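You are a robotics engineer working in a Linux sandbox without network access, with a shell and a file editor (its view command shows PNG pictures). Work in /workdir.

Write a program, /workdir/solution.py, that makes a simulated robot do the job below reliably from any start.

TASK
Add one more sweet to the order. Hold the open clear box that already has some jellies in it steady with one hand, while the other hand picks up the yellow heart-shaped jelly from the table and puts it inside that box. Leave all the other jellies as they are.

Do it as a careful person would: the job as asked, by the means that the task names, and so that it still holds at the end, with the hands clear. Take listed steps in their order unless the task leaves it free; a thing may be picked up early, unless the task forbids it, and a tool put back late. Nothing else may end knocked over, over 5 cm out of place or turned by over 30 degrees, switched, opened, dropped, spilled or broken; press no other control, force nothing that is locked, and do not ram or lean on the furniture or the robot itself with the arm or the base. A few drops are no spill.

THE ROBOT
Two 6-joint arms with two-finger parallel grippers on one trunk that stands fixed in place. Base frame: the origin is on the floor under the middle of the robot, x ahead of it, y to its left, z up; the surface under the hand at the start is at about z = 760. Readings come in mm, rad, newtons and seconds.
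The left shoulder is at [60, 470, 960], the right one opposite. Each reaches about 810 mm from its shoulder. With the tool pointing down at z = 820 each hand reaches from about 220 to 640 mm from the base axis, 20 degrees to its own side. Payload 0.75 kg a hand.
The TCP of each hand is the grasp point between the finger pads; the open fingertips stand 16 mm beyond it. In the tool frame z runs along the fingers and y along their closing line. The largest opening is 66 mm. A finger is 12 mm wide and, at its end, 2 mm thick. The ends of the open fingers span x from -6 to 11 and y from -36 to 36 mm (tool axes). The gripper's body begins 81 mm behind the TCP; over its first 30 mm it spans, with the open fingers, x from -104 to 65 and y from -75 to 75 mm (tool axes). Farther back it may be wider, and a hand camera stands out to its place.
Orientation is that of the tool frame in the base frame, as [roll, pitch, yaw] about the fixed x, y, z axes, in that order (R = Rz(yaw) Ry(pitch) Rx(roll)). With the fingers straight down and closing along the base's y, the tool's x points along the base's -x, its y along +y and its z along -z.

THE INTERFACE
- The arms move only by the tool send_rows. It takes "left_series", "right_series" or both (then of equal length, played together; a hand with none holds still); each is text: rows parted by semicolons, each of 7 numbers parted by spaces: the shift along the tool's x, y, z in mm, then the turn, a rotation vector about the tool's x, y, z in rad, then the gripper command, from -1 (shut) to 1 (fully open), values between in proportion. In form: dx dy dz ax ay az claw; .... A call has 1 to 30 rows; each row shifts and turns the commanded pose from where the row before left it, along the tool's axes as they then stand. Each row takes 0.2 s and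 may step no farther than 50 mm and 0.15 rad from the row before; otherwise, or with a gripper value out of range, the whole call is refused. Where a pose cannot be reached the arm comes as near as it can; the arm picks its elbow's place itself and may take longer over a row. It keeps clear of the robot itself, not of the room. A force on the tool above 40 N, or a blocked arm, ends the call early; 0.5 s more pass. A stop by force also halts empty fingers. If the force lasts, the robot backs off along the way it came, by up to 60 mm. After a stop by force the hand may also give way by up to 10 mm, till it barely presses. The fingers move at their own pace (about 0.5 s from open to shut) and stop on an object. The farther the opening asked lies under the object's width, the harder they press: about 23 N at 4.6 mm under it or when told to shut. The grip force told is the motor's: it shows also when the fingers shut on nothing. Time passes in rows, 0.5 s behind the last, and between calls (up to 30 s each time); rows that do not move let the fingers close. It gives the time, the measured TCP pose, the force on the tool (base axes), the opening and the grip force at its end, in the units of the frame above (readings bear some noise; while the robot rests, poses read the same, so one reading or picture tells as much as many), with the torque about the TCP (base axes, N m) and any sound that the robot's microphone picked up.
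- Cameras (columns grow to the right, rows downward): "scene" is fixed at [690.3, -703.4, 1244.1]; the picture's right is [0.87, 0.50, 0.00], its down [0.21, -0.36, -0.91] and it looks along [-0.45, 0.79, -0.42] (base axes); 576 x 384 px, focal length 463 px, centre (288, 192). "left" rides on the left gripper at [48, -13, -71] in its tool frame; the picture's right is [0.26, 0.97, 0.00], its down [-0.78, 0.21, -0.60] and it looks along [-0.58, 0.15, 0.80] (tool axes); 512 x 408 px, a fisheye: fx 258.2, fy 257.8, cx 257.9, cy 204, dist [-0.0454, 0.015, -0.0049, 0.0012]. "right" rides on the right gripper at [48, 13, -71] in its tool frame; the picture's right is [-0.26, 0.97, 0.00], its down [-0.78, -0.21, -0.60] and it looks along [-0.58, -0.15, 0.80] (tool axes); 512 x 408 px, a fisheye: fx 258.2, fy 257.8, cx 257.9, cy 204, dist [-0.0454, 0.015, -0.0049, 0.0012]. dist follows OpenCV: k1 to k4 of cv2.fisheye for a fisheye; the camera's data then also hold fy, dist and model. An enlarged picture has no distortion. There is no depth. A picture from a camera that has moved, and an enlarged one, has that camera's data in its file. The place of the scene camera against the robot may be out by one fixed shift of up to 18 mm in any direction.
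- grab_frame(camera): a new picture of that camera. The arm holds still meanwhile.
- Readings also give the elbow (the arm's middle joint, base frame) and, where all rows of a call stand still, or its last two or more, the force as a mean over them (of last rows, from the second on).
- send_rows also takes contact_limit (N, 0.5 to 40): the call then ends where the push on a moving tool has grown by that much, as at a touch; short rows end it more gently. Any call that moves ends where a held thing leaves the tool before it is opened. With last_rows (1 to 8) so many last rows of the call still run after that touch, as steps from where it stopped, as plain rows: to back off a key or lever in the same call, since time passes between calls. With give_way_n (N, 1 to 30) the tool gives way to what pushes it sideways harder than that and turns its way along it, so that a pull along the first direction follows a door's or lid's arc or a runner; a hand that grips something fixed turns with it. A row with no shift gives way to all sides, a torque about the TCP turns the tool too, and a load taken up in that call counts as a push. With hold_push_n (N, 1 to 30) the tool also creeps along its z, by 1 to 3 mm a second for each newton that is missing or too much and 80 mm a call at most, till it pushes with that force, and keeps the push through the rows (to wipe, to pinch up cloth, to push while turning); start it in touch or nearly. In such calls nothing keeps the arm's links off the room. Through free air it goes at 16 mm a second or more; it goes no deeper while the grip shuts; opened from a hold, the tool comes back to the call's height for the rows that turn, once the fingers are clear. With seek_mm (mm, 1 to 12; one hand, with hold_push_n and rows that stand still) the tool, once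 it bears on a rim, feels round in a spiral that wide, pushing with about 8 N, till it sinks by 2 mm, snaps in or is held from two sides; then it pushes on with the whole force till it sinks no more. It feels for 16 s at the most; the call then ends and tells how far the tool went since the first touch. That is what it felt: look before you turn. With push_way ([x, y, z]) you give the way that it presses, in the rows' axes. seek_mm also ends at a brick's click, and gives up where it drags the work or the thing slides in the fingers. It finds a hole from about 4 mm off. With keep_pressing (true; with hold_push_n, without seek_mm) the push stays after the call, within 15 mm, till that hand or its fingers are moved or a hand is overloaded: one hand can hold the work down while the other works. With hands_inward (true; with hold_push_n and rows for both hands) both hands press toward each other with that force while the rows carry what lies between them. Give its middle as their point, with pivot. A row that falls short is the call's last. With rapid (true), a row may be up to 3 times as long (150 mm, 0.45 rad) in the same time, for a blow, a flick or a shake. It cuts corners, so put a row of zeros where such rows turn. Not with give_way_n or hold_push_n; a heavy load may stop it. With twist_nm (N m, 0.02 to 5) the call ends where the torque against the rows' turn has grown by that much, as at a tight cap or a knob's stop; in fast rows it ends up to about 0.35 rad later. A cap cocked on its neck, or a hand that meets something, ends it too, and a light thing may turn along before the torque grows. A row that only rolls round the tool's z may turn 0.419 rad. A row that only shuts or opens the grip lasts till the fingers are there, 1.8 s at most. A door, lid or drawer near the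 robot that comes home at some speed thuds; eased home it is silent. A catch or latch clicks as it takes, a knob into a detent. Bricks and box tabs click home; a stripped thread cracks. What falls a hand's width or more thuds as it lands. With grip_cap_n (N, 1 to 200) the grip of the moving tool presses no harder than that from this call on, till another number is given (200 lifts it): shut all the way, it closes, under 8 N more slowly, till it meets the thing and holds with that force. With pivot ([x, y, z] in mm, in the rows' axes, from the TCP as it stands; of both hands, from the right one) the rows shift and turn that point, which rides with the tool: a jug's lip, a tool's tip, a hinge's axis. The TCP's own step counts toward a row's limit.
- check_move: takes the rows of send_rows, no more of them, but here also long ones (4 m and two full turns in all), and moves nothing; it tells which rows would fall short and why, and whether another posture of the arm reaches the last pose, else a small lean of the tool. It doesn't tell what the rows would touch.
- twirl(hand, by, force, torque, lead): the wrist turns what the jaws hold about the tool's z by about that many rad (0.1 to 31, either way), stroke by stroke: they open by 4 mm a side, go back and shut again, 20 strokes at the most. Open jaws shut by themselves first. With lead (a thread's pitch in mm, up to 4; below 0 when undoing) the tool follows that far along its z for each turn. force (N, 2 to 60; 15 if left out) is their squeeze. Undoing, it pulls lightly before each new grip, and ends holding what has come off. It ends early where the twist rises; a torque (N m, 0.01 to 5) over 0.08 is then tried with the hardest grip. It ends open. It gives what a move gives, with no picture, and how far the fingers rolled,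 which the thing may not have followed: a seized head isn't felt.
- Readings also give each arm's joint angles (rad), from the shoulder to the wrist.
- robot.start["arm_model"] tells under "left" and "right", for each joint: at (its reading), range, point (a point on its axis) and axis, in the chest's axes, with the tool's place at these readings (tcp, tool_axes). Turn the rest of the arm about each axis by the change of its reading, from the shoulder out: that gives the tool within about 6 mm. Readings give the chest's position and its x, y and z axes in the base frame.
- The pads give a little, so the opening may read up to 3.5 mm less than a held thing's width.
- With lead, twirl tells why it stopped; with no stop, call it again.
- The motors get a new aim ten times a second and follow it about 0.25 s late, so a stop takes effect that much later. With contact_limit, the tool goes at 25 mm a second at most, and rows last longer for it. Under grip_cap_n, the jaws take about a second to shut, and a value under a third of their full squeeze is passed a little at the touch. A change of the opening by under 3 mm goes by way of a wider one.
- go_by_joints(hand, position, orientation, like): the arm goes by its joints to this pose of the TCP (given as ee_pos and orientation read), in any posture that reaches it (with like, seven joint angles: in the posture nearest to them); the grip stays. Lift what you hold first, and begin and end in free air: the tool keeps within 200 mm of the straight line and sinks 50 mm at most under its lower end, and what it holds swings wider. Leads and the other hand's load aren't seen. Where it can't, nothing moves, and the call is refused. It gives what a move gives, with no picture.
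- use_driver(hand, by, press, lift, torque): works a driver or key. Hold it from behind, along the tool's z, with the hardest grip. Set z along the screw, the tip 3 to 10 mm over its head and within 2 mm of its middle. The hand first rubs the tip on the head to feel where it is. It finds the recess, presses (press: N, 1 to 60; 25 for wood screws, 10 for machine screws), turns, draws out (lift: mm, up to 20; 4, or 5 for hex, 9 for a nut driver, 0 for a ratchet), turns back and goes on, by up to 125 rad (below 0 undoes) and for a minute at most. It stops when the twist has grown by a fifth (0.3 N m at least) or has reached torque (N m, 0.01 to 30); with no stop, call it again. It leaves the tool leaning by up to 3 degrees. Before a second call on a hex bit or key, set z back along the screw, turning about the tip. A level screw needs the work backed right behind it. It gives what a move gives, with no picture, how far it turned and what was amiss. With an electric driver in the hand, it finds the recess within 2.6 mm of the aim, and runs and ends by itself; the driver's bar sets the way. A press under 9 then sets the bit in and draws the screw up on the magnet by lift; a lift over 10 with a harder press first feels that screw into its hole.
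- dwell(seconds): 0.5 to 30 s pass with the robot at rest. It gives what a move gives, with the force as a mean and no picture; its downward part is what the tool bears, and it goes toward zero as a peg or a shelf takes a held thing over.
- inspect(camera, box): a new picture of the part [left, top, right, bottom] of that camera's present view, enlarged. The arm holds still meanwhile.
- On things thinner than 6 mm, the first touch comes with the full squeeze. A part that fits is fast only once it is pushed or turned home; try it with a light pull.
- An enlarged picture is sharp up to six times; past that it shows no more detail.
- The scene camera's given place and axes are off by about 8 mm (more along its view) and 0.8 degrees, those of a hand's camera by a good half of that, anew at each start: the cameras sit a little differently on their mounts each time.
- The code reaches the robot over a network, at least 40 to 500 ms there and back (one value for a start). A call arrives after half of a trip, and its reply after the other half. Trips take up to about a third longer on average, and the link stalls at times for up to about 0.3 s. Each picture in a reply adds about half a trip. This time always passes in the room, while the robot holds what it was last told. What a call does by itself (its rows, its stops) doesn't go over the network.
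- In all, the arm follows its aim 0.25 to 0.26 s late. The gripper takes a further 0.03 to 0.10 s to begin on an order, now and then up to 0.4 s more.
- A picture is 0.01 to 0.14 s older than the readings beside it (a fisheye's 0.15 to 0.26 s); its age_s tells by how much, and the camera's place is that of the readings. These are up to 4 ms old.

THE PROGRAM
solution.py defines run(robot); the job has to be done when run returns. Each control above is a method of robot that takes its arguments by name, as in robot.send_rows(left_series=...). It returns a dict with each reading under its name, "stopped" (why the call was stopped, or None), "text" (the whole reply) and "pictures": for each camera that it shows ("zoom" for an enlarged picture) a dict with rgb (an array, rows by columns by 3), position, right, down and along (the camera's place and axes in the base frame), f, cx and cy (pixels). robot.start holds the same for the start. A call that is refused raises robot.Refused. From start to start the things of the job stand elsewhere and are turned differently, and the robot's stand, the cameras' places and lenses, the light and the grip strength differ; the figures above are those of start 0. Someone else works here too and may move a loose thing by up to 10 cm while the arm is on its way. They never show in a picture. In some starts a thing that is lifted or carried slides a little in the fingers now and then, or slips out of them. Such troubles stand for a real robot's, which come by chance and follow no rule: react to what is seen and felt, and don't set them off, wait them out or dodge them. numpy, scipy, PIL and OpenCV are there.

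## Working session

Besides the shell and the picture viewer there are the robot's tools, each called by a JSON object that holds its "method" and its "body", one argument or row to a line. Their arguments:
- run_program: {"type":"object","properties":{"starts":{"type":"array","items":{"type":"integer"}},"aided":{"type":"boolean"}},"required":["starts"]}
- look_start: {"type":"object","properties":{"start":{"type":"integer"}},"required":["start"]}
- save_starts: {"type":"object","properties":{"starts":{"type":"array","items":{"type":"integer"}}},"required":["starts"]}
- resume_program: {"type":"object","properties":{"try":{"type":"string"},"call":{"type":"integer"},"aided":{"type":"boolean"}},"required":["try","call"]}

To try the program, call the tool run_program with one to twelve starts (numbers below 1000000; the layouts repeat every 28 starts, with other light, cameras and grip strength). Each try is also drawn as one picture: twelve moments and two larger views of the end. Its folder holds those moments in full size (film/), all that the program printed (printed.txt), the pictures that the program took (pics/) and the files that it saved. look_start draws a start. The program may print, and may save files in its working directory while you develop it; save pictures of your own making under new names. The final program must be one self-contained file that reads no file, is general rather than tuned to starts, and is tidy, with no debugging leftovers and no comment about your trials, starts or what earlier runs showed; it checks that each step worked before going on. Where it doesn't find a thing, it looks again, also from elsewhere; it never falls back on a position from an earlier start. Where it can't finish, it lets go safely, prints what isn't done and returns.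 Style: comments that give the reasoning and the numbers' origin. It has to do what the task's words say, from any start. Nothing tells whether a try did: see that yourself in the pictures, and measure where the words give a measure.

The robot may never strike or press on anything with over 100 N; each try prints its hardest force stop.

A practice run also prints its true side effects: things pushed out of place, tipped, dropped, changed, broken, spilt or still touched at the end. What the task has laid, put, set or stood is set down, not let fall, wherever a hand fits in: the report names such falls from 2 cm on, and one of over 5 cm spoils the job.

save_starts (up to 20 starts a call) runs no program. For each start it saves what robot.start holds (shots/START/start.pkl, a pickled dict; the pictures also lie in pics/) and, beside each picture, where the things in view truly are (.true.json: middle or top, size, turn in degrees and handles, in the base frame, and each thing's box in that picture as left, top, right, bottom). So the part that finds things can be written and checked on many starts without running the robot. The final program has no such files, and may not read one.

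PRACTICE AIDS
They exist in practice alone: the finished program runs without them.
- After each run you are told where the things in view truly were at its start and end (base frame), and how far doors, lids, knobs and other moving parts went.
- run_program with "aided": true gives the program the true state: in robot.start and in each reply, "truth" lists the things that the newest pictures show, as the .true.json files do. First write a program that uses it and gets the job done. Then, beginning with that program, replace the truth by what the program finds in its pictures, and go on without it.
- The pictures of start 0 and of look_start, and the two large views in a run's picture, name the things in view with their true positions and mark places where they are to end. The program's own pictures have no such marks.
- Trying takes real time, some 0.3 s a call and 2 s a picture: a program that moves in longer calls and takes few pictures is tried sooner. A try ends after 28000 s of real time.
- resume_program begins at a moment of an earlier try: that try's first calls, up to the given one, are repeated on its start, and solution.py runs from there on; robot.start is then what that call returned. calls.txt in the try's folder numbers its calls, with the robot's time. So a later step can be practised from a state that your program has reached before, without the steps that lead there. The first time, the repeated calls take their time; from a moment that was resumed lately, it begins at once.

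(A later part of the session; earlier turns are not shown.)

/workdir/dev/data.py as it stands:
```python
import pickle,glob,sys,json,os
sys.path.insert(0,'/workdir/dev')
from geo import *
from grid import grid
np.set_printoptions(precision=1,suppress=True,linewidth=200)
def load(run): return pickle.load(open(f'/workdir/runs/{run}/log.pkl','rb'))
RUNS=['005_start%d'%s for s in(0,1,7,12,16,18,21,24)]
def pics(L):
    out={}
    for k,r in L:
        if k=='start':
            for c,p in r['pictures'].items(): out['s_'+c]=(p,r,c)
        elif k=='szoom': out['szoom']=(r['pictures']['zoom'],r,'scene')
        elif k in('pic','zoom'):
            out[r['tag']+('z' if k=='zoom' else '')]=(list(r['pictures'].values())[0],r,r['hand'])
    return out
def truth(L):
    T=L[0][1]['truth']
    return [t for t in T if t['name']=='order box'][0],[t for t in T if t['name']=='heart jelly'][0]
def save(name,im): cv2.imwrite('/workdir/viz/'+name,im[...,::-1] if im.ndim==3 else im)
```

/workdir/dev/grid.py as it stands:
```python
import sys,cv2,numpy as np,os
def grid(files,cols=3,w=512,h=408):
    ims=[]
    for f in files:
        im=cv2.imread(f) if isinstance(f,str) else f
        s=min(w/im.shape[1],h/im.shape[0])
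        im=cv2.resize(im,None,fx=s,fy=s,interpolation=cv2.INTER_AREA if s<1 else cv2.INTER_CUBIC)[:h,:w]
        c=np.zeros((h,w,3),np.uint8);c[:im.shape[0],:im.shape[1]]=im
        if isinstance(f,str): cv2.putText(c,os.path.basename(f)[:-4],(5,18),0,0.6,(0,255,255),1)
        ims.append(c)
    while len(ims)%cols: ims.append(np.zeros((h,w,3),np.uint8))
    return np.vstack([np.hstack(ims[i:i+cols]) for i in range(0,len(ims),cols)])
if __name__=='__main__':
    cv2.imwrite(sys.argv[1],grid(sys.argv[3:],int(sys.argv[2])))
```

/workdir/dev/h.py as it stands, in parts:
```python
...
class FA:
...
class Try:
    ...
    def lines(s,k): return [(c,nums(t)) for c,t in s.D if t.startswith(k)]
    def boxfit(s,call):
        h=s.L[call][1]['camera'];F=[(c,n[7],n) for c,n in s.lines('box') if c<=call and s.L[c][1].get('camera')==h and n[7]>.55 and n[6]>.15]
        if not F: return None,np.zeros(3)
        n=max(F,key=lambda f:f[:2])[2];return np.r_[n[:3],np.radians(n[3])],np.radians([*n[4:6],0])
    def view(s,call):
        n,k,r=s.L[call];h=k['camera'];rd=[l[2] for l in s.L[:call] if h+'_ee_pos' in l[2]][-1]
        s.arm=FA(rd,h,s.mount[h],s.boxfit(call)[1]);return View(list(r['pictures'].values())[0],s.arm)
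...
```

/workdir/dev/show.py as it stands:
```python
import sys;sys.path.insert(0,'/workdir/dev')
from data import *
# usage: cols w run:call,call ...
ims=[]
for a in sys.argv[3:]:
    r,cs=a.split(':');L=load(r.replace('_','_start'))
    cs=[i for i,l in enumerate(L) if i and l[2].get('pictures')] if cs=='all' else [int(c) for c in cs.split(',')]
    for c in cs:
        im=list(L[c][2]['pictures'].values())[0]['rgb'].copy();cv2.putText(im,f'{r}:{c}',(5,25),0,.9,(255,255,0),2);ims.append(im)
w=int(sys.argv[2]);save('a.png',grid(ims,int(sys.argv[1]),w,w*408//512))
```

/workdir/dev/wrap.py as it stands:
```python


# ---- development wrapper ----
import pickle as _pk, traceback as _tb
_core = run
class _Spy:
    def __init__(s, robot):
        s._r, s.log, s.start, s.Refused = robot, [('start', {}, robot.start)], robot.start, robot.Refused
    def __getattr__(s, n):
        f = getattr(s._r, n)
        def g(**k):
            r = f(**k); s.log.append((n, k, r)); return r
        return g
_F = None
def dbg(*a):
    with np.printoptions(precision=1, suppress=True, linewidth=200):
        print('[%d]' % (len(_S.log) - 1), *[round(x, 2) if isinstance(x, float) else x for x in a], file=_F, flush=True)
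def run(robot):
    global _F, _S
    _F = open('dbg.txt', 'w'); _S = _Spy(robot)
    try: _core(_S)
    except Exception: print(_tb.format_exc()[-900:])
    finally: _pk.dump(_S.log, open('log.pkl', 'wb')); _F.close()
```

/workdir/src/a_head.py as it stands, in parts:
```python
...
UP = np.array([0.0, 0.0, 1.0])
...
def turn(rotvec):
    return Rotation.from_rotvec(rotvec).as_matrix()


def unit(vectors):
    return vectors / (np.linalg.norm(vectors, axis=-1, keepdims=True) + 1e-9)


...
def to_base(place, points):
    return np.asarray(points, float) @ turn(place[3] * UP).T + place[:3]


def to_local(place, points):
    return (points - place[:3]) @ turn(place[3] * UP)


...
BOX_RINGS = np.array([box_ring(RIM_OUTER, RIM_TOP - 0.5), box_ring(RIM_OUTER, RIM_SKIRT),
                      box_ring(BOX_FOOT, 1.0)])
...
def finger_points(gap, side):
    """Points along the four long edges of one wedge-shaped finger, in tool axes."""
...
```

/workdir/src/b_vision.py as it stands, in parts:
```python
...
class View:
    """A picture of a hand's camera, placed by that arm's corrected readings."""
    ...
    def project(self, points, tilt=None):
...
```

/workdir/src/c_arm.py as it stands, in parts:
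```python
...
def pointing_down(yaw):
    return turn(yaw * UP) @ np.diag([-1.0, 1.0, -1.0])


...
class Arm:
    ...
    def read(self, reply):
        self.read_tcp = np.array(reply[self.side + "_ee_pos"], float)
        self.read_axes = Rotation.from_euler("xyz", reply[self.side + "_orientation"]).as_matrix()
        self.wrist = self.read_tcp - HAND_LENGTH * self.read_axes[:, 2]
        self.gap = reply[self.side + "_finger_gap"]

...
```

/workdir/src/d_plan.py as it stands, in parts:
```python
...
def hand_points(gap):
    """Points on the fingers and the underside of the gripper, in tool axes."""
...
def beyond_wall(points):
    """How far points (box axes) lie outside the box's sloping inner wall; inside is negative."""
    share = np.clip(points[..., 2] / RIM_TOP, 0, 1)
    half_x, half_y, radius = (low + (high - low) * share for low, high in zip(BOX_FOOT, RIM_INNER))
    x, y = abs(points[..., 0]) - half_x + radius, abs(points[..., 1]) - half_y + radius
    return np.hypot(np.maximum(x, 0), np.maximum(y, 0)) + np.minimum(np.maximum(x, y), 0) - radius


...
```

```bash
cd /workdir && ls runs/011_start5; cat runs/011_start5/dbg.txt | tail -50; python dev/rep.py 011
```

```text
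calls.txt
dbg.txt
film
film.png
log.pkl
pics
printed.txt
solution.py
[20] plan [22.  72.  22.6] [-3.8 12.6 88.7] 4.74 [-23.4 -19.1   3.1] [15.1 19.1 22. ]
[21]  go left [ 400.  150. 1020.] [ 0.1 -3.  -3.3] reach 535 65.9
[23] heart [457.  227.4 763.6] 2.8 1.0 0.97 0.97 [96.7 36.7 37.8 31.1]
[24]  go left [497.  197.4 993.6] [-0.1  2.2  2.5] reach 565 65.9
[26]  go left [457.  227.4 993.6] [ 1.9  0.  -1.4] reach 522 65.9
[27] grip 1 -132.2 51.25
[27] grip 2 -42.2 12.79
[27] grip 3 47.8 23.28
[28]  go left [456.1 230.3 926.6] [ 0.7 -0.8  6.4] reach 493 65.9
[29] heart [454.1 229.9 766.9] 2.55 1.0 0.94 0.98 [94.4 37.8 33.3 25.6]
[30]  go left [453.2 232.8 849.9] [-1.9 -0.5 -0.4] reach 467 65.9
[31] heart [452.6 225.7 763.2] 2.06 1.0 0.99 0.99 [98.9 47.8 46.7 34.4]
[32]  go left [451.7 228.6 811.2] [-0.5 -0.9  0.2] reach 463 65.9
[33] heart [452.3 223.4 760.9] 1.55 1.0 0.99 0.97 [41.1 98.9 41.1 25.6]
[34]  go left [451.4 226.3 783.9] [ 0.2 -0.6 -0.8] reach 462 65.9
[35] heart [452.1 221.9 759.9] 1.26 1.0 0.97 0.95 [96.7 42.2 46.7 24.4]
[35] grip off [-0.9  0.4  0.3]
[36] fingers left 29.6
[36] plan [22.  72.  20.9] [-3.8 12.5 88.7] 4.6 [-24.  -19.2   3.3] [14.2 19.2 22.4]
[37]  go left [450.2 225.1 920. ] [-0.4  3.1 -4.3] reach 487 29.4
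[39]  go left [414.6 -31.8 928.9] [-0.3  1.3  4.9] reach 586 29.4
[40] box [470.4 -98.8 761.4] [52.5  0.7  1.6] 0.36 0.82
[41]  go left [416.9 -33.3 893.6] [ 0.4 -3.3  0.1] reach 588 29.4
[42] box [470.1 -99.4 760.8] [52.4  0.9  1.6] 0.27 0.97
[43]  go left [420.1 -35.3 848.2] [0.8 1.6 1.3] reach 587 29.4
[44] box [469.7 -99.8 760. ] [52.6  0.6  1.4] 0.15 0.84
[45]  go left [421.5 -36.9 817.5] [-0.3 -0.6 -1.4] reach 589 29.4
[46] box [469.5 -99.7 760.4] [52.9  0.2  1.6] 0.06 0.86
[46] NO TRACK
[47]  go left [422.6 -37.3 802.5] [ 0.4 -2.1  3.8] reach 587 29.4
[48]  go left [423.3 -37.6 792.5] [ 0.1 -1.1  3.9] reach 586 29.1
[49] release at [21.1 71.1 24.9]
[50] fingers left 45.6
[52] STOP stopped in row 4 (left hand): the force on the tool passed its limit at 40 N (the readings are from after the stop); the commanded pose is now the measured one
[52]  go left [420.4 -36.4 832.4] [ -3.7  -0.5 -33.5] reach 585 48.2
[53]  go left [420.4 -36.4 832.4] [-0.9  1.1 -9.9] reach 586 45.6
[54]  go left [420.4 -36.4 832.4] [-0.4  0.1 -0.2] reach 585 45.6
[55]  go left [413.3 -33.1 927. ] [ 0.5  1.6 -2.2] reach 586 45.6
[56]  go left [ 426.8  -31.6 1039.9] [-0.2  2.3 -1.2] reach 583 65.6
[57] box [462.9 -90.  762.1] [53.6  0.1  2.8] 0.82 0.81
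[57] box [456.6 -45.  764.6] [143.4   0.2   3. ] 0.83 0.57
[57] box [422.  -51.7 762.2] [53.1  0.5  1.9] 0.85 0.42
[57] box [417.4 -94.6 764. ] [143.8   0.5   3.2] 0.81 0.45
[57] box [ 275.3 -329.8  760.6] [-0.3  0.7 -0.3] 0.62 0.44
[57] free [462.9 -90.  762.1] 0.26 0.98
[57] new area 1724
[60]  go left [ 340.   234.9 1030. ] [ 2.8 -1.3  8.3] reach 457 65.6
[61] fingers right 46.1
[62]  go right [ 469.7 -204.7  920. ] [ 0.1 -1.2  0.2] reach 512 46.1
[63]  go right [ 340.  -235.1 1030. ] [ 2.2 -0.2  4.1] reach 456 65.9
2 n63 box [480. -97.] maxmove 4 0:[261 194   9] 49:[16 76 23] 51:[22 74 12] F39 stops [] rel [15.8 71.7 20.6] room [5.19] new [1436]
4 n63 box [ 430. -147.] maxmove 4 0:[220 242   9] 49:[21 73 29] 51:[18 69 12] F29 stops [] rel [15.9 69.7 28.9] room [3.12] new [1748]
5 n64 box [480. -97.] maxmove 9 0:[255 201   9] 49:[23 72 23] 51:[12 68 12] F37 stops [52] rel [21.1 71.1 24.9] room [4.6] new [1724]
6 n63 box [ 430. -147.] maxmove 5 0:[173 247   9] 51:[10 66 12] F36 stops [] rel [10.7 69.9 34. ] room [4.01] new [1636]
8 n62 box [480. -97.] maxmove 4 0:[227 157   9] 48:[19 71 23] 50:[16 68 12] F32 stops [] rel [21.6 68.9 24.8] room [5.75] new [3272]
10 n65 box [ 430. -147.] maxmove 2 0:[214 190   9] 52:[26 67 14] F30 stops [] rel [16.6 69.4 27.5] room [4.51] new [1752]
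11 n63 box [ 430. -147.] maxmove 8 0:[198 247   9] 48:[16 75 26] 50:[11 68 12] F36 stops [51] rel [10.6 72.2 30.5] room [4.1] new [1520]
12 n69 box [480. -97.] maxmove 4 0:[106 196   9] 55:[29 73 22] 57:[25 68 12] F38 stops [] rel [21.8 72.6 19.7] room [5.0] new [1748]
13 n62 box [430. -97.] maxmove 1 0:[230 171   9] 48:[17 75 21] 50:[16 73 12] F36 stops [] rel [20.3 74.7 22.7] room [5.34] new [1884]
14 n63 box [430. -47.] maxmove 1 0:[119 209   9] 49:[29 79 17] 51:[27 73 12] F35 stops [] rel [27.2 77.7 19.1] room [4.88] new [1564]
15 n63 box [ 430. -147.] maxmove 10 0:[200 203   9] 50:[10 60 12] F30 stops [51] rel [22.  66.7 32.3] room [3.08] new [1468]
16 n68 box [ 430. -147.] maxmove 3 0:[215 297   9] 55:[10 68 15] F31 stops [] rel [15.4 69.3 30.4] room [3.76] new [1700]
```

View /workdir/start0/pics/000_scene.png

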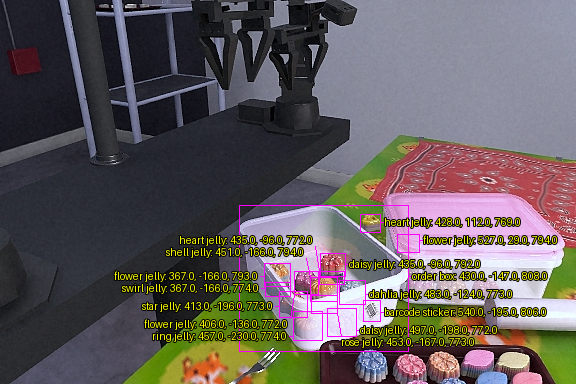

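```bash
cd /workdir && cat > /tmp/f.py <<'E'
exec(open('/workdir/dev/h.py').read())
np.set_printoptions(precision=1,suppress=True,linewidth=200)
for n in sys.argv[1:]:
    T=Try(n);c=T.lines('release')[0][0];print(n)
    for i in range(c-11,c+8):
        k,kw,r=T.L[i]
        if k!='send_rows':
            t=[t for t in r.get('truth',[]) if t['name']=='order box']
            if t: print(i,'   box',t[0]['centre'],t[0]['yaw'])
            continue
        p=np.array(r['left_ee_pos']);R=Rot.from_euler('xyz',r['left_orientation']).as_matrix();w=p-200*R[:,2]
        d=unit(w-np.array([60,470,960]));F=np.array(r['left_contact_force'])
        print(i,np.round(np.degrees(r['left_joint angles']),2)[[0,1,3]].tolist(),'F',F,'rad %.0f'%(F@d),'right',np.array(r['right_ee_pos']),np.array(r['right_contact_force']),'STOP' if r['stopped'] else '')
E
python /tmp/f.py 011_5 011_15 011_13; cat runs/011_start5/printed.txt | cut -c1-600
```

```text
011_5
38 [55.52, 44.18, 46.98] F [-16.7  24.1  -5.1] rad -30 right [ 472.9 -202.2  851.2] [-0.2 -0.5  5.2] 
39 [57.3, 47.73, 40.91] F [-13.   22.9  -3.6] rad -26 right [ 472.9 -202.1  851.2] [-0.3  0.2  4.8] 
40    box [480.0, -98.0, 808.0] 55.0
41 [57.18, 52.2, 39.82] F [ 5.5 -8.9  4.6] rad 11 right [ 472.9 -202.1  851.1] [ 0.4 -0.8  5. ] 
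42    box [480.0, -98.0, 808.0] 55.0
43 [56.72, 56.38, 39.82] F [-7.1  9.6  2.7] rad -11 right [ 472.9 -202.1  851.1] [ 0.2 -0.2  4.2] 
44    box [480.0, -98.0, 808.0] 55.0
45 [56.89, 60.1, 39.02] F [-14.9  23.8   2.5] rad -28 right [ 472.9 -202.1  851.1] [-0.2  0.2  5.8] 
46    box [480.0, -98.0, 808.0] 55.0
47 [56.89, 60.62, 39.82] F [ 3.4 -7.1  5.5] rad 8 right [ 472.9 -202.1  851.1] [-0.2 -0.4  4.1] 
48 [56.89, 61.08, 40.79] F [-1.5  0.6  6.9] rad -1 right [ 472.4 -201.4  850.9] [0.6 1.  3.9] 
49    box [479.0, -97.0, 808.0] 55.0
50 [57.18, 61.31, 40.79] F [-4.   3.7  4.1] rad -5 right [ 470.3 -197.9  850.7] [-1.7  4.1  3.3] 
51    box [479.0, -94.0, 808.0] 54.0
52 [57.18, 60.5, 41.42] F [-3.7  5.6  2.2] rad -7 right [ 468.6 -195.   851. ] [-1.7 -0.5 -0.9] STOP
53 [56.89, 58.38, 41.08] F [ 20.  -30.7  -2.3] rad 36 right [ 467.7 -193.7  851.1] [-0.8 -0.3 -0.3] 
54 [56.89, 57.41, 41.2] F [ 17.2 -27.   -3.6] rad 31 right [ 467.8 -193.7  851.1] [-2.4 -0.7 -1.2] 
55 [57.18, 48.41, 41.2] F [-1.6  3.3 -8.4] rad -6 right [ 467.9 -193.8  851. ] [-1.5 -0.6 -0.2] 
56 [53.8, 37.47, 42.28] F [ 0.1 -2.6 -6.3] rad -1 right [ 468.  -193.9  851. ] [-1.6 -0.2 -0.3] 
011_15
37 [47.38, 23.78, 85.2] F [ 0.3 -0.5 -9.3] rad -2 right [ 422.2 -250.6  852.2] [-0.5 -0.6  4.7] 
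38 [62.62, 47.73, 39.82] F [-12.8  26.9  -5.2] rad -30 right [ 422.2 -250.6  852.2] [0.3 0.4 6. ] 
39    box [431.0, -146.0, 808.0] 55.0
40 [62.8, 51.62, 39.59] F [-6.5 14.   1.3] rad -15 right [ 422.2 -250.6  852.2] [ 0.1 -1.   4.3] 
41    box [431.0, -146.0, 808.0] 55.0
42 [62.68, 56.49, 39.08] F [-14.2  26.6  -0.4] rad -30 right [ 422.2 -250.6  852.2] [-0.7 -0.2  3.9] 
43    box [431.0, -146.0, 808.0] 55.0
44 [62.28, 58.1, 41.02] F [ 1.8 -4.7  5.2] rad 6 right [ 422.2 -250.6  852.2] [-0.5 -0.6  4. ] 
45    box [431.0, -146.0, 808.0] 55.0
46 [62.28, 59.42, 41.31] F [ 3.9 -8.1  6.7] rad 9 right [ 422.2 -250.3  852.1] [-0.8  0.2  4.6] 
47 [62.28, 60.28, 41.83] F [  7.3 -11.9   6.1] rad 14 right [ 421.8 -249.8  852.2] [-0.3  0.8  4.3] 
48    box [431.0, -145.0, 808.0] 55.0
49 [62.62, 61.02, 40.62] F [-7.7 11.5  4.3] rad -13 right [ 419.7 -246.   852. ] [-1.3  3.   3.3] 
50    box [430.0, -142.0, 808.0] 53.0
51 [62.62, 60.5, 41.2] F [-5.3  8.5  0.2] rad -10 right [ 417.5 -242.1  852.3] [-6.9 -3.7 -1.8] STOP
52 [62.4, 58.1, 40.39] F [-1.7  3.1 -8.1] rad -4 right [ 417.5 -241.8  852.4] [-5.7 -2.7 -2.2] 
53 [62.4, 57.41, 39.88] F [  9.8 -19.9  -4.7] rad 21 right [ 417.6 -241.8  852.4] [-5.7 -2.3 -1.3] 
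54 [62.8, 48.59, 39.71] F [ 0.4 -0.4 -7.6] rad -2 right [ 417.8 -241.9  852.5] [-4.1 -1.  -1.5] 
55 [59.07, 38.27, 41.31] F [ 2.8 -6.2 -4.2] rad 4 right [ 417.9 -241.9  852.5] [-3.2 -1.6 -0.7] 
011_13
37 [37.18, 23.09, 86.0] F [ -1.8   0.2 -10.3] rad -5 right [ 421.2 -203.   852. ] [-1.1 -0.9  3.6] 
38 [60.62, 48.3, 39.42] F [-12.9  22.8  -5. ] rad -27 right [ 421.1 -203.   852. ] [-0.9 -0.2  5. ] 
39    box [430.0, -97.0, 808.0] 54.0
40 [60.39, 52.08, 39.48] F [-16.8  27.5  -2.7] rad -32 right [ 421.1 -203.   852. ] [-1.1  0.6  3.9] 
41    box [430.0, -97.0, 808.0] 54.0
42 [60.1, 56.78, 39.19] F [-12.6  19.9   1.4] rad -23 right [ 421.1 -203.   852. ] [-0.3 -1.8  3.6] 
43    box [430.0, -97.0, 808.0] 54.0
44 [59.87, 59.99, 38.79] F [-15.6  25.7   1.4] rad -30 right [ 421.1 -203.   852. ] [-0.3 -0.9  4.2] 
45    box [430.0, -97.0, 808.0] 54.0
46 [59.87, 61.71, 38.79] F [-18.3  31.4   1.1] rad -36 right [ 421.1 -202.9  852. ] [0.6 1.2 5. ] 
47 [60.1, 61.82, 39.42] F [-2.   5.   3.8] rad -5 right [ 421.1 -202.9  852. ] [0.  0.  4.5] 
48    box [430.0, -97.0, 808.0] 54.0
49 [60.1, 61.88, 39.48] F [  9.9 -16.7   0.4] rad 19 right [ 421.1 -202.9  852. ] [-0.6  0.2  4. ] 
50    box [430.0, -97.0, 808.0] 54.0
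51 [60.1, 58.79, 40.39] F [ 2.6 -5.  -8.6] rad 5 right [ 421.1 -202.9  852. ] [-0.1 -0.4  3.9] 
52 [59.87, 58.38, 39.19] F [-2.8  2.9 -9. ] rad -5 right [ 421.1 -202.9  852. ] [-0.9  0.3  3.7] 
53 [60.62, 48.82, 39.42] F [-1.9  3.6 -9.4] rad -7 right [ 421.1 -202.9  852. ] [0.5 1.1 5. ] 
54 [56.32, 37.82, 39.42] F [-1.4  1.  -8.1] rad -5 right [ 421.1 -202.9  852. ] [-0.1  0.1  4.1] 
55    box [430.0, -97.0, 808.0] 54.0
```

```bash
cd /workdir && cat > /tmp/exp.py <<'E'
def run(robot):
    def pics():
        robot.grab_frame(camera='right'); robot.grab_frame(camera='left'); robot.inspect(camera='scene', box=[270,130,450,290])
    pics()
    robot.send_rows(left_series=';'.join(['0 0 0 0 0 0 %.3f'%(46/33-1)]*6))
    pics()
E
cat src/[a-e]_*.py /tmp/exp.py dev/wrap.py > solution.py; sed -n 45,54p runs/011_start5/calls.txt | cut -c1-200
```

```text
45 97.9 s send_rows
46 98.0 s grab_frame
47 99.7 s send_rows
48 101.3 s send_rows
49 101.4 s grab_frame
50 103.2 s send_rows
51 103.3 s grab_frame
52 104.7 s send_rows
53 106.7 s send_rows
54 108.0 s send_rows
```

{"method": "resume_program", "body": {
  "try": "011_start5",
  "call": 48,
  "aided": true
}}

```text
start 5: the program ran to its end; ended at 104 s after 7 calls; force stops 0; side effects: open box is still touched; picture: runs/012_start5/film.png
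truly, at the start (base frame, mm): order box middle [480.0, -97.0, 808.0], turned 55.0 degrees; heart jelly middle [462.0, 227.0, 769.0]; flower jelly middle [417.0, -116.0, 793.0]; swirl jelly middle [417.0, -116.0, 774.0]; star jelly middle [463.0, -146.0, 773.0]; shell jelly middle [501.0, -116.0, 794.0]; flower jelly middle [456.0, -86.0, 772.0]; daisy jelly middle [485.0, -46.0, 792.0]; rose jelly middle [503.0, -117.0, 773.0]; ring jelly middle [507.0, -180.0, 774.0]; heart jelly middle [485.0, -46.0, 772.0]; dahlia jelly middle [533.0, -74.0, 773.0]; daisy jelly middle [547.0, -148.0, 772.0]; dessert fork middle [475.0, -305.0, 764.0], turned 76.0 degrees; barcode sticker middle [590.0, -145.0, 806.0], turned 62.0 degrees; flower jelly middle [578.0, -105.0, 772.0]
truly, at the end (base frame, mm): order box middle [479.0, -94.0, 808.0], turned 54.0 degrees; heart jelly middle [431.0, -43.0, 772.0]; daisy jelly middle [484.0, -43.0, 792.0]; heart jelly middle [484.0, -43.0, 772.0]; flower jelly middle [454.0, -84.0, 772.0]; flower jelly middle [414.0, -112.0, 793.0]; swirl jelly middle [414.0, -113.0, 774.0]; ring jelly middle [503.0, -179.0, 774.0]; star jelly middle [459.0, -145.0, 773.0]; shell jelly middle [499.0, -114.0, 793.0]; rose jelly middle [501.0, -115.0, 773.0]; dahlia jelly middle [532.0, -72.0, 773.0]; daisy jelly middle [544.0, -148.0, 772.0]; dessert fork middle [475.0, -305.0, 764.0], turned 76.0 degrees; flower jelly middle [576.0, -104.0, 772.0]; blossom jelly middle [616.0, -209.0, 771.0]
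```

```bash
cd /workdir && python dev/show.py 3 600 012_5:1,2,3,5,6,7
```

```text
(no output)
```

View /workdir/viz/a.png

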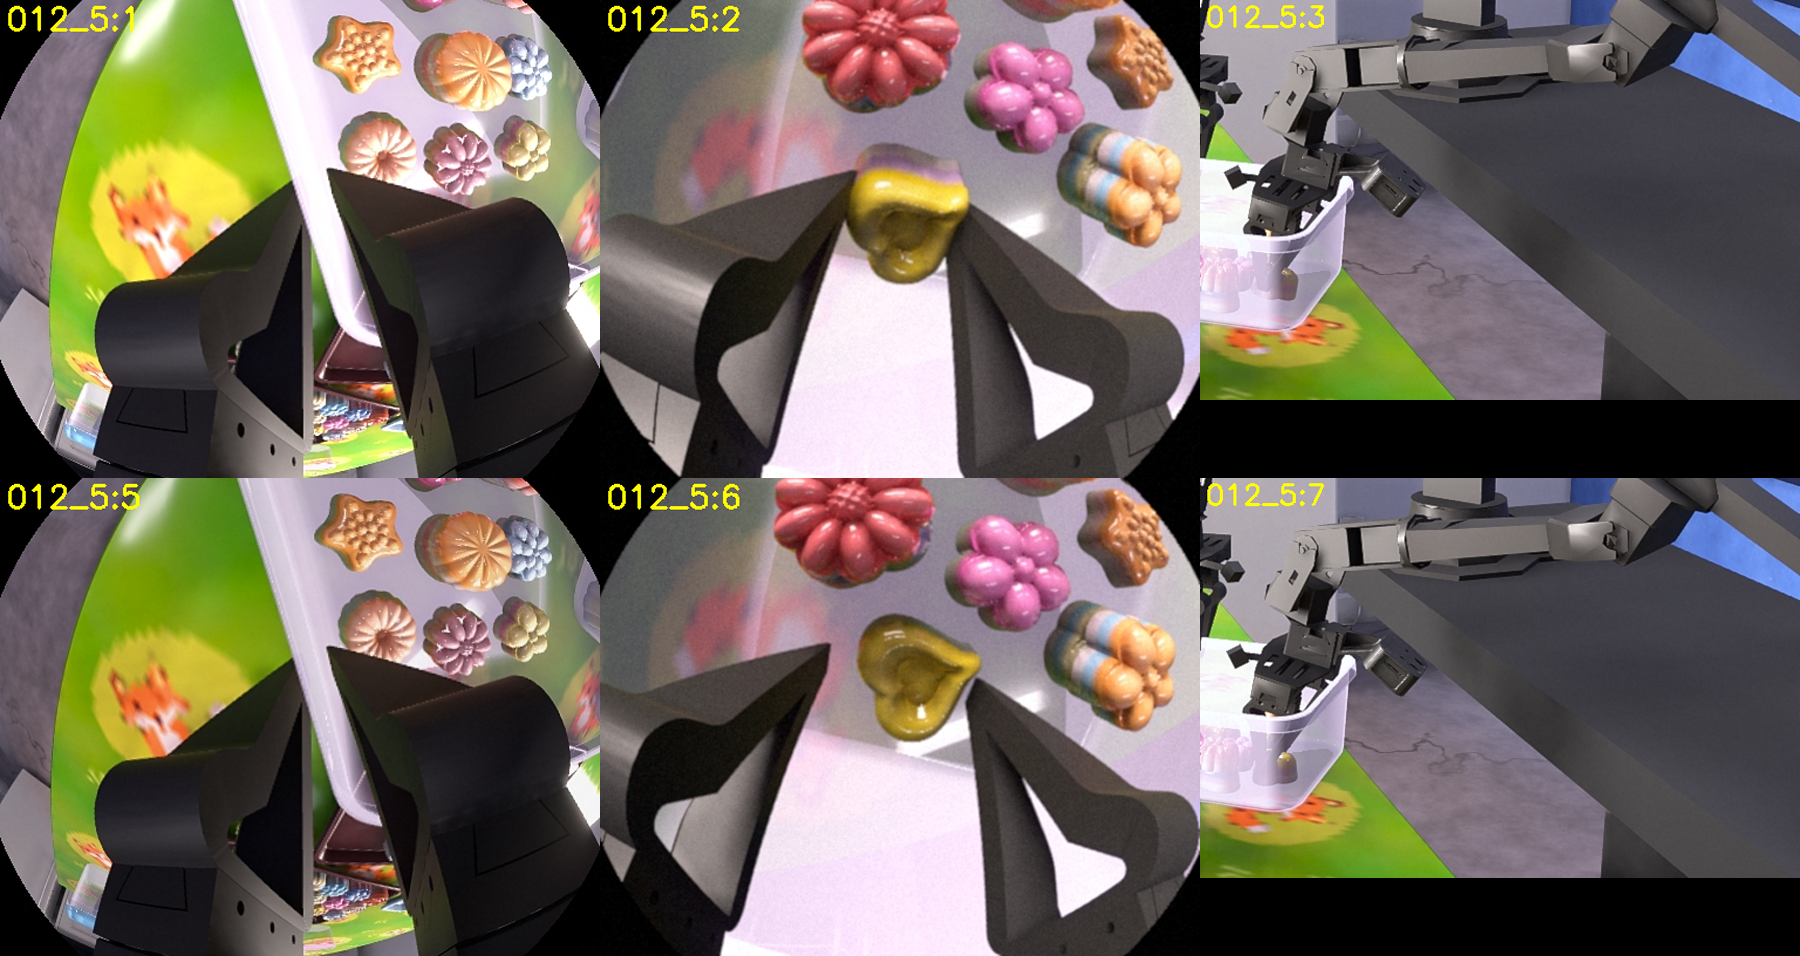

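```bash
cd /workdir && cat > /tmp/g.py <<'E'
exec(open('/workdir/dev/h.py').read())
np.set_printoptions(precision=1,suppress=True,linewidth=200)
L=load('012_start5')
ims=[]
for c in (3,7):
    im=L[c][2]['pictures']['zoom']['rgb'];h,w=im.shape[:2];print(im.shape)
    ims.append(cv2.resize(im[int(.2*h):int(.85*h),:int(.42*w)],None,fx=3,fy=3,interpolation=cv2.INTER_CUBIC))
save('a.png',np.hstack(ims))
for n in ['011_%d'%s for s in (2,4,5,6,8,10,11,12,13,14,15,16)]:
    T=Try(n);c=T.lines('release')[0][0]
    for cc in (c,c+2):
        v=T.view(cc);box,tilt=T.boxfit(cc);a=T.arm
        ax=turn(tilt)@a.read_axes;tcp=a.wrist+200*ax[:,2]
        hp=hand_points(a.gap);P=to_local(box,tcp+hp@ax.T)
        wall=np.maximum(-beyond_wall(P),P[:,2]-96);i=wall.argmin()
        rr=[l[2]['right_ee_pos'] for l in T.L[:cc] if 'right_ee_pos' in l[2]]
        d=(np.array(rr[-1])-rr[-10])@turn(box[3]*UP)
        print(n,cc,'room %.1f'%wall[i],hp[i],P[i],'ypr',np.degrees(Rotation.from_matrix(turn(-box[3]*UP)@ax@pointing_down(0)).as_euler('xyz')),'holder moved',d)
E
python /tmp/g.py
```

```text
(384, 576, 3)
(384, 576, 3)
011_2 49 room 6.1 [-25.5  41.6 -50. ] [-27.9 110.1  73.7] ypr [-2.7 12.4 89.1] holder moved [ 0.1 -0.   0. ]
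011_2 51 room 4.7 [-110.   24.  -97.] [-11.3 202.8 100.7] ypr [-2.9 12.5 88.9] holder moved [0.2 0.1 0. ]
011_4 49 room 3.5 [-25.5  41.7 -50. ] [-24.9 113.3  80.6] ypr [ 0.2 17.3 88.9] holder moved [0. 0. 0.]
011_4 51 room 4.0 [-25.5  49.7 -50. ] [-34.4 112.9  82. ] ypr [ 0.4 17.2 88.8] holder moved [ 1.   2.3 -0.1]
011_5 49 room 4.7 [-25.5  41.5 -50. ] [-23.9 111.7  75.7] ypr [-3.8 12.9 88.5] holder moved [ 0.5  0.7 -0.3]
011_5 51 room 3.3 [-25.5  49.8 -50. ] [-35.1 112.9  73.6] ypr [-3.8 12.9 88.5] holder moved [ 1.9  4.6 -0.5]
011_6 49 room 5.5 [-17.5 -76.  -73. ] [ 96.3 107.8 101.5] ypr [ 7.4 15.  91.2] holder moved [0.1 0.1 0. ]
011_6 51 room 4.0 [-17.5 -76.  -73. ] [ 93.1 108.5 100. ] ypr [ 7.3 15.1 90.5] holder moved [1.9 3.8 0.1]
011_8 48 room 6.4 [-110.   24.  -97.] [ -5.8 202.3 102.4] ypr [-3.4 14.  88.7] holder moved [ 0.1 -0.   0. ]
011_8 50 room 7.2 [-25.5 -49.7 -50. ] [ 67.  108.4  83.4] ypr [-3.4 14.  88.6] holder moved [ 0.4  1.6 -0.2]
011_10 50 room 3.3 [-110.   24.  -97.] [ -5.5 207.1  99.3] ypr [-0.6 17.  88.7] holder moved [-0.1  0.2  1. ]
011_10 52 room 2.1 [-110.   24.  -97.] [ -5.6 207.   98.1] ypr [-0.5 17.1 88.5] holder moved [0.6 0.5 1. ]
011_11 48 room 3.7 [-17.5 -76.  -73. ] [ 94.8 110.   99.7] ypr [ 6.3 14.7 90.9] holder moved [ 0.6  1.  -0.1]
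011_11 50 room 2.7 [-25.5  49.9 -50. ] [-36.4 114.8  88.9] ypr [ 6.5 14.6 90.4] holder moved [ 2.   4.4 -0.4]
011_12 55 room 3.6 [-110.   24.  -97.] [ -7.  204.2  99.6] ypr [-4.2 12.8 88.7] holder moved [ 0.2 -0.1  0. ]
011_12 57 room 3.7 [-110.   24.  -97.] [ -8.3 204.   99.7] ypr [-4.  12.9 88.5] holder moved [ 1.5  2.6 -0.1]
011_13 48 room 9.7 [-25.5  42.9 -50. ] [-27.9 106.8  77.3] ypr [-5.6  5.9 89.2] holder moved [ 0.1  0.2 -0.1]
011_13 50 room 9.4 [-25.5  49.9 -50. ] [-35.1 107.   76.2] ypr [-5.6  5.9 89.2] holder moved [ 0.1  0.2 -0.1]
011_14 49 room 12.9 [-25.5  41.4 -50. ] [-22.3 103.4  74.8] ypr [-7.9  0.1 90. ] holder moved [ 0.1 -0.1  0.1]
011_14 51 room 10.4 [-25.5 -49.8 -50. ] [ 68.9 103.9  85.3] ypr [-8.  -0.1 89.9] holder moved [ 0.1 -0.1  0.1]
011_15 48 room 5.1 [-110.   24.  -97.] [  1.7 206.  101.1] ypr [-0.1 18.3 88.4] holder moved [0.5 0.8 0. ]
011_15 50 room 4.8 [-25.5  49.8 -50. ] [-29.7 112.2  82.2] ypr [-0.3 17.9 88.4] holder moved [ 2.2  4.8 -0.2]
011_16 53 room 4.4 [-25.5  42.4 -50. ] [-25.9 112.6  82.5] ypr [ 0.3 16.8 89. ] holder moved [-0.1 -0.3  0.7]
011_16 55 room 5.0 [-25.5  49.8 -50. ] [-34.  111.9  81.7] ypr [ 0.3 16.8 89. ] holder moved [0.4 0.6 0.7]
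```

View /workdir/viz/a.png

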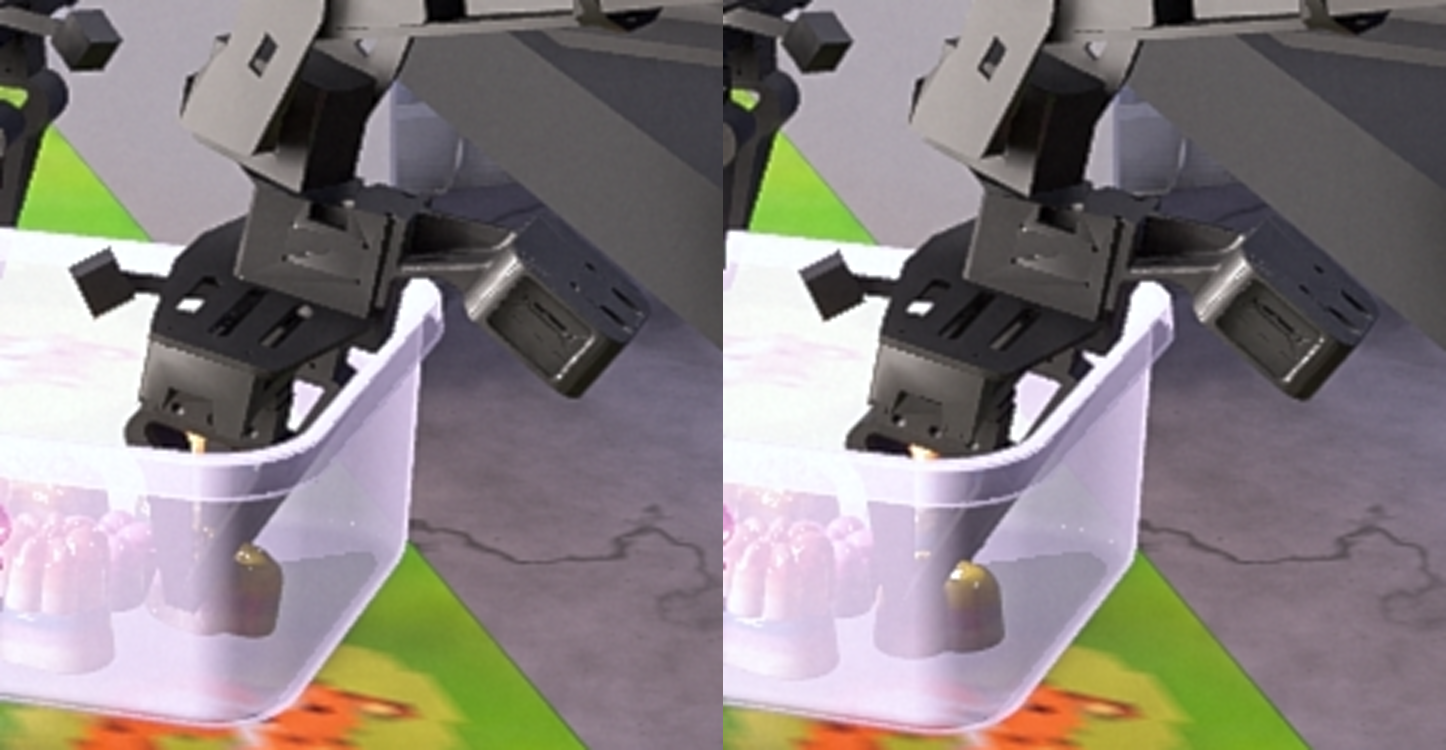

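```bash
cd /workdir && cat > /tmp/g.py <<'E'
exec(open('/workdir/dev/h.py').read())
np.set_printoptions(precision=1,suppress=True,linewidth=200)
for n in ['011_%d'%s for s in (2,4,5,6,8,10,11,12,13,14,15,16)]:
    T=Try(n);c=T.lines('release')[0][0];o=[]
    for cc in (c,c+2):
        v=T.view(cc);box,tilt=T.boxfit(cc);a=T.arm
        ax=turn(tilt)@a.read_axes;tcp=a.wrist+200*ax[:,2]
        hp=np.array([[-25.5,-a.gap/2-27,-50],[-25.5,a.gap/2+27,-50]]);P=to_local(box,tcp+hp@ax.T)
        rr=[l[2]['right_ee_pos'] for l in T.L[:cc] if 'right_ee_pos' in l[2]]
        d=(np.array(rr[-1])-rr[-10])@turn(box[3]*UP)
        o+=['|',P[0],P[1][1].round(1),'mv',d]
    rr2=[l[2]['right_ee_pos'] for l in T.L[:c+8] if 'right_ee_pos' in l[2]]
    print(n,*o,'final',(np.array(rr2[-1])-rr[-10])@turn(box[3]*UP))
E
python /tmp/g.py; grep -A12 '"order box"' shots/0/pics/*scene.true.json | head -40
```

```text
011_2 | [ 55.3 109.6  77.6] 110.1 mv [ 0.1 -0.   0. ] | [ 63.3 109.5  76.8] 110.3 mv [0.2 0.1 0. ] final [ 1.4  2.9 -0.3]
011_4 | [ 58.5 111.7  80.3] 113.3 mv [0. 0. 0.] | [ 65.  110.7  81.4] 112.9 mv [ 1.   2.3 -0.1] final [ 1.6  3.5 -0.1]
011_5 | [ 59.  110.8  81. ] 111.7 mv [ 0.5  0.7 -0.3] | [ 64.3 111.9  80.1] 112.9 mv [ 1.9  4.6 -0.5] final [ 3.6  8.9 -0.2]
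011_6 | [ 58.8 110.   81.7] 111.1 mv [0.1 0.1 0. ] | [ 64.4 110.9  79.1] 113.3 mv [1.9 3.8 0.1] final [ 1.9  4.  -0.2]
011_8 | [ 60.5 108.4  81.1] 109.0 mv [ 0.1 -0.   0. ] | [ 67.  108.4  83.4] 109.3 mv [ 0.4  1.6 -0.2] final [ 1.3  3.8 -0.3]
011_10 | [ 59.5 111.3  79.7] 113.0 mv [-0.1  0.2  1. ] | [ 66.4 110.7  78.7] 113.0 mv [0.6 0.5 1. ] final [1.  1.6 1. ]
011_11 | [ 57.4 112.3  79.3] 113.2 mv [ 0.6  1.  -0.1] | [ 62.8 112.6  78. ] 114.8 mv [ 2.   4.4 -0.4] final [ 2.9  7.  -0.1]
011_12 | [ 59.8 111.   77.3] 111.5 mv [ 0.2 -0.1  0. ] | [ 66.1 110.4  78. ] 111.4 mv [ 1.5  2.6 -0.1] final [1.9 3.6 0. ]
011_13 | [ 57.4 106.5  85.6] 106.8 mv [ 0.1  0.2 -0.1] | [ 64.3 106.7  85.9] 107.0 mv [ 0.1  0.2 -0.1] final [ 0.1  0.2 -0.1]
011_14 | [ 59.7 103.4  86.2] 103.4 mv [ 0.1 -0.1  0.1] | [ 68.9 103.9  85.3] 104.2 mv [ 0.1 -0.1  0.1] final [ 0.1 -0.   0.1]
011_15 | [ 64.6 109.1  83.1] 111.5 mv [0.5 0.8 0. ] | [ 69.8 109.5  82.7] 112.2 mv [ 2.2  4.8 -0.2] final [4.4 8.7 0.3]
011_16 | [ 58.8 111.   82.1] 112.6 mv [-0.1 -0.3  0.7] | [ 65.5 110.1  81.2] 111.9 mv [0.4 0.6 0.7] final [0.9 2.1 0.8]
{"time_s": 0.0, "things": [{"name": "order box", "centre": [430.0, -147.0, 808.0], "size": [189.0, 251.0, 96.0], "yaw": 55.0, "tilt": 0, "foot_top_z": [760.0, 856.0], "box": [239, 205, 408, 351]}, {"name": "heart jelly", "centre": [428.0, 112.0, 769.0], "corners": [[411.0, 103.0, 761.0], [425.0, 90.0, 760.0], [449.0, 114.0, 766.0], [421.0, 132.0, 760.0]], "top_z": 782.0, "box": [360, 214, 380, 232]}, {"name": "flower jelly", "centre": [367.0, -166.0, 793.0], "corners": [[347.0, -165.0, 790.0], [374.0, -185.0, 784.0], [387.0, -160.0, 785.0], [367.0, -146.0, 791.0]], "top_z": 807.0, "box": [264, 263, 290, 286]}, {"name": "swirl jelly", "centre": [367.0, -166.0, 774.0], "corners": [[346.0,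 -166.0, 769.0], [367.0, -187.0, 769.0], [388.0, -166.0, 769.0], [367.0, -146.0, 769.0]], "top_z": 784.0, "box": [265, 282, 290, 296]}, {"name": "shell jelly", "centre": [451.0, -166.0, 794.0], "corners": [[432.0, -166.0, 786.0], [452.0, -186.0, 791.0], [471.0, -172.0, 791.0], [452.0, -146.0, 791.0]], "top_z": 808.0, "box": [310, 277, 337, 301]}, {"name": "daisy jelly", "centre": [435.0, -96.0, 792.0], "corners": [[416.0, -96.0, 788.0], [442.0, -116.0, 784.0], [455.0, -90.0, 787.0], [435.0, -76.0, 790.0]], "top_z": 806.0, "box": [320, 253, 345, 276]}, {"name": "flower jelly", "centre": [406.0, -136.0, 772.0], "corners": [[386.0, -130.0, 764.0], [399.0, -156.0, 763.0], [427.0, -135.0, 769.0], [406.0, -116.0, 769.0]], "top_z": 786.0, "box": [294, 271, 318, 294]}, {"name": "star jelly", "centre": [413.0, -196.0, 773.0], "corners": [[396.0, -198.0, 771.0], [405.0, -216.0, 764.0], [431.0, -198.0, 771.0], [413.0, -175.0, 770.0]], "top_z": 786.0, "box": [279, 291, 307, 317]}, {"name": "heart jelly", "centre": [435.0, -96.0, 772.0], "corners": [[417.0, -104.0, 763.0], [430.0, -117.0, 763.0], [456.0, -96.0, 769.0], [430.0, -75.0, 763.0]], "top_z": 784.0, "box": [319, 271, 344, 284]}, {"name": "rose jelly", "centre": [453.0, -167.0, 773.0], "corners": [[433.0, -160.0, 764.0], [447.0, -186.0, 764.0], [473.0, -172.0, 764.0], [459.0, -147.0, 764.0]], "top_z": 786.0, "box": [311, 295, 337, 313]}, {"name": "flower jelly", "centre": [527.0, 29.0, 794.0], "corners": [[508.0, 30.0, 791.0], [534.0, 9.0, 785.0], [547.0, 35.0, 786.0], [527.0, 49.0, 791.0]], "top_z": 808.0, "box": [397, 234, 419, 252]}, {"name": "ring jelly", "centre": [457.0, -230.0, 774.0], "corners": [[437.0, -224.0, 764.0], [457.0, -251.0, 769.0], [477.0, -237.0, 764.0], [457.0, -210.0, 769.0]], "top_z": 785.0, "box": [293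, 311, 322, 340]}, {"name": "dahlia jelly", "centre": [483.0, -124.0, 773.0], "corners": [[464.0, -119.0, 765.0], [478.0, -143.0, 765.0], [503.0, -129.0, 765.0], [488.0, -105.0, 765.0]], "top_z": 787.0, "box": [339, 280, 365, 304]}, {"name": "barcode sticker", "centre": [540.0, -195.0, 806.0], "size": [36.0, 17.0, 0.0], "yaw": 62.0, "tilt": 94, "foot_top_z": [787.0, 826.0], "box": [363, 300, 380, 321]}, {"name": "ring jelly", "centre": [527.0, 28.0, 774.0], "corners": [[508.0, 34.0, 764.0], [527.0, 8.0, 769.0], [547.0, 22.0, 764.0], [527.0, 49.0, 769.0]], "top_z": 785.0}, {"name": "daisy jelly", "centre": [497.0, -198.0, 772.0], "corners": [[477.0, -198.0, 769.0], [504.0, -219.0, 764.0], [517.0, -193.0, 764.0], [493.0, -180.0, 765.0]], "top_z": 786.0, "box": [327, 308, 356, 336]}]}
```

```bash
cd /workdir && cat > /tmp/g.py <<'E'
exec(open('/workdir/dev/h.py').read())
np.set_printoptions(precision=1,suppress=True,linewidth=200)
T=Try('011_5');L=load('012_start5')
a=FA([l[2] for l in T.L[:49] if 'right_ee_pos' in l[2]][-1],'right',T.mount['right']);v=View(L[1][2]['pictures']['right'],a)
im=np.clip((v.lens['rgb']/255.)**.5*255,0,255).astype(np.uint8);im=cv2.resize(im,None,fx=2,fy=2,interpolation=cv2.INTER_CUBIC)
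def dr(P,col,r=2):
    for q in v.project(np.reshape(P,(-1,3))@a.read_axes.T+a.read_tcp,np.zeros(3)): cv2.circle(im,tuple((q*2+.5).astype(int)),r,col,-1)
for s in (-1,1):
    dr(finger_points(a.gap,s),(255,0,0))
    dr([[30.5,s*(a.gap/2+y),-50] for y in range(0,51,5)],(0,255,0))
# scene
r=[l[2] for l in T.L[:49] if 'right_ee_pos' in l[2]][-1]
z=L[7][2]['pictures']['zoom'];z2=cv2.resize(np.clip((z['rgb']/255.)**.6*255,0,255).astype(np.uint8)[130:334,:200],None,fx=4,fy=4,interpolation=cv2.INTER_CUBIC)
A=np.array([z['right'],z['down'],z['along']]).T
def pj(P):
    c=(P-z['position'])@A;return (c[:,:2]/c[:,2:]*z['f']+[z['cx'],z['cy']]-[0,130]+.5)*4
tb=np.array([479,-94,760,np.radians(54)])
T.view(51);box,tilt=T.boxfit(51);a=T.arm;ax=turn(tilt)@a.read_axes;tcp=a.wrist+200*ax[:,2]
off=np.array(eval(sys.argv[1]))
for q in pj(to_base(tb,np.vstack([BOX_RINGS[0],BOX_RINGS[2]]))):cv2.circle(z2,tuple((q+off).astype(int)),2,(0,0,255),-1)
hp=np.vstack([finger_points(a.gap,-1).reshape(-1,3),[[x,-a.gap/2-42,-50] for x in(-25.5,30.5)]])
for q in pj(to_base(np.array([480,-98,760,np.radians(55)]),to_local(box,tcp+hp@ax.T))):cv2.circle(z2,tuple((q+off).astype(int)),2,(255,0,0),-1)
save('a.png',np.hstack([im,z2]))
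E
python /tmp/g.py 0,0
```

```text
(no output)
```

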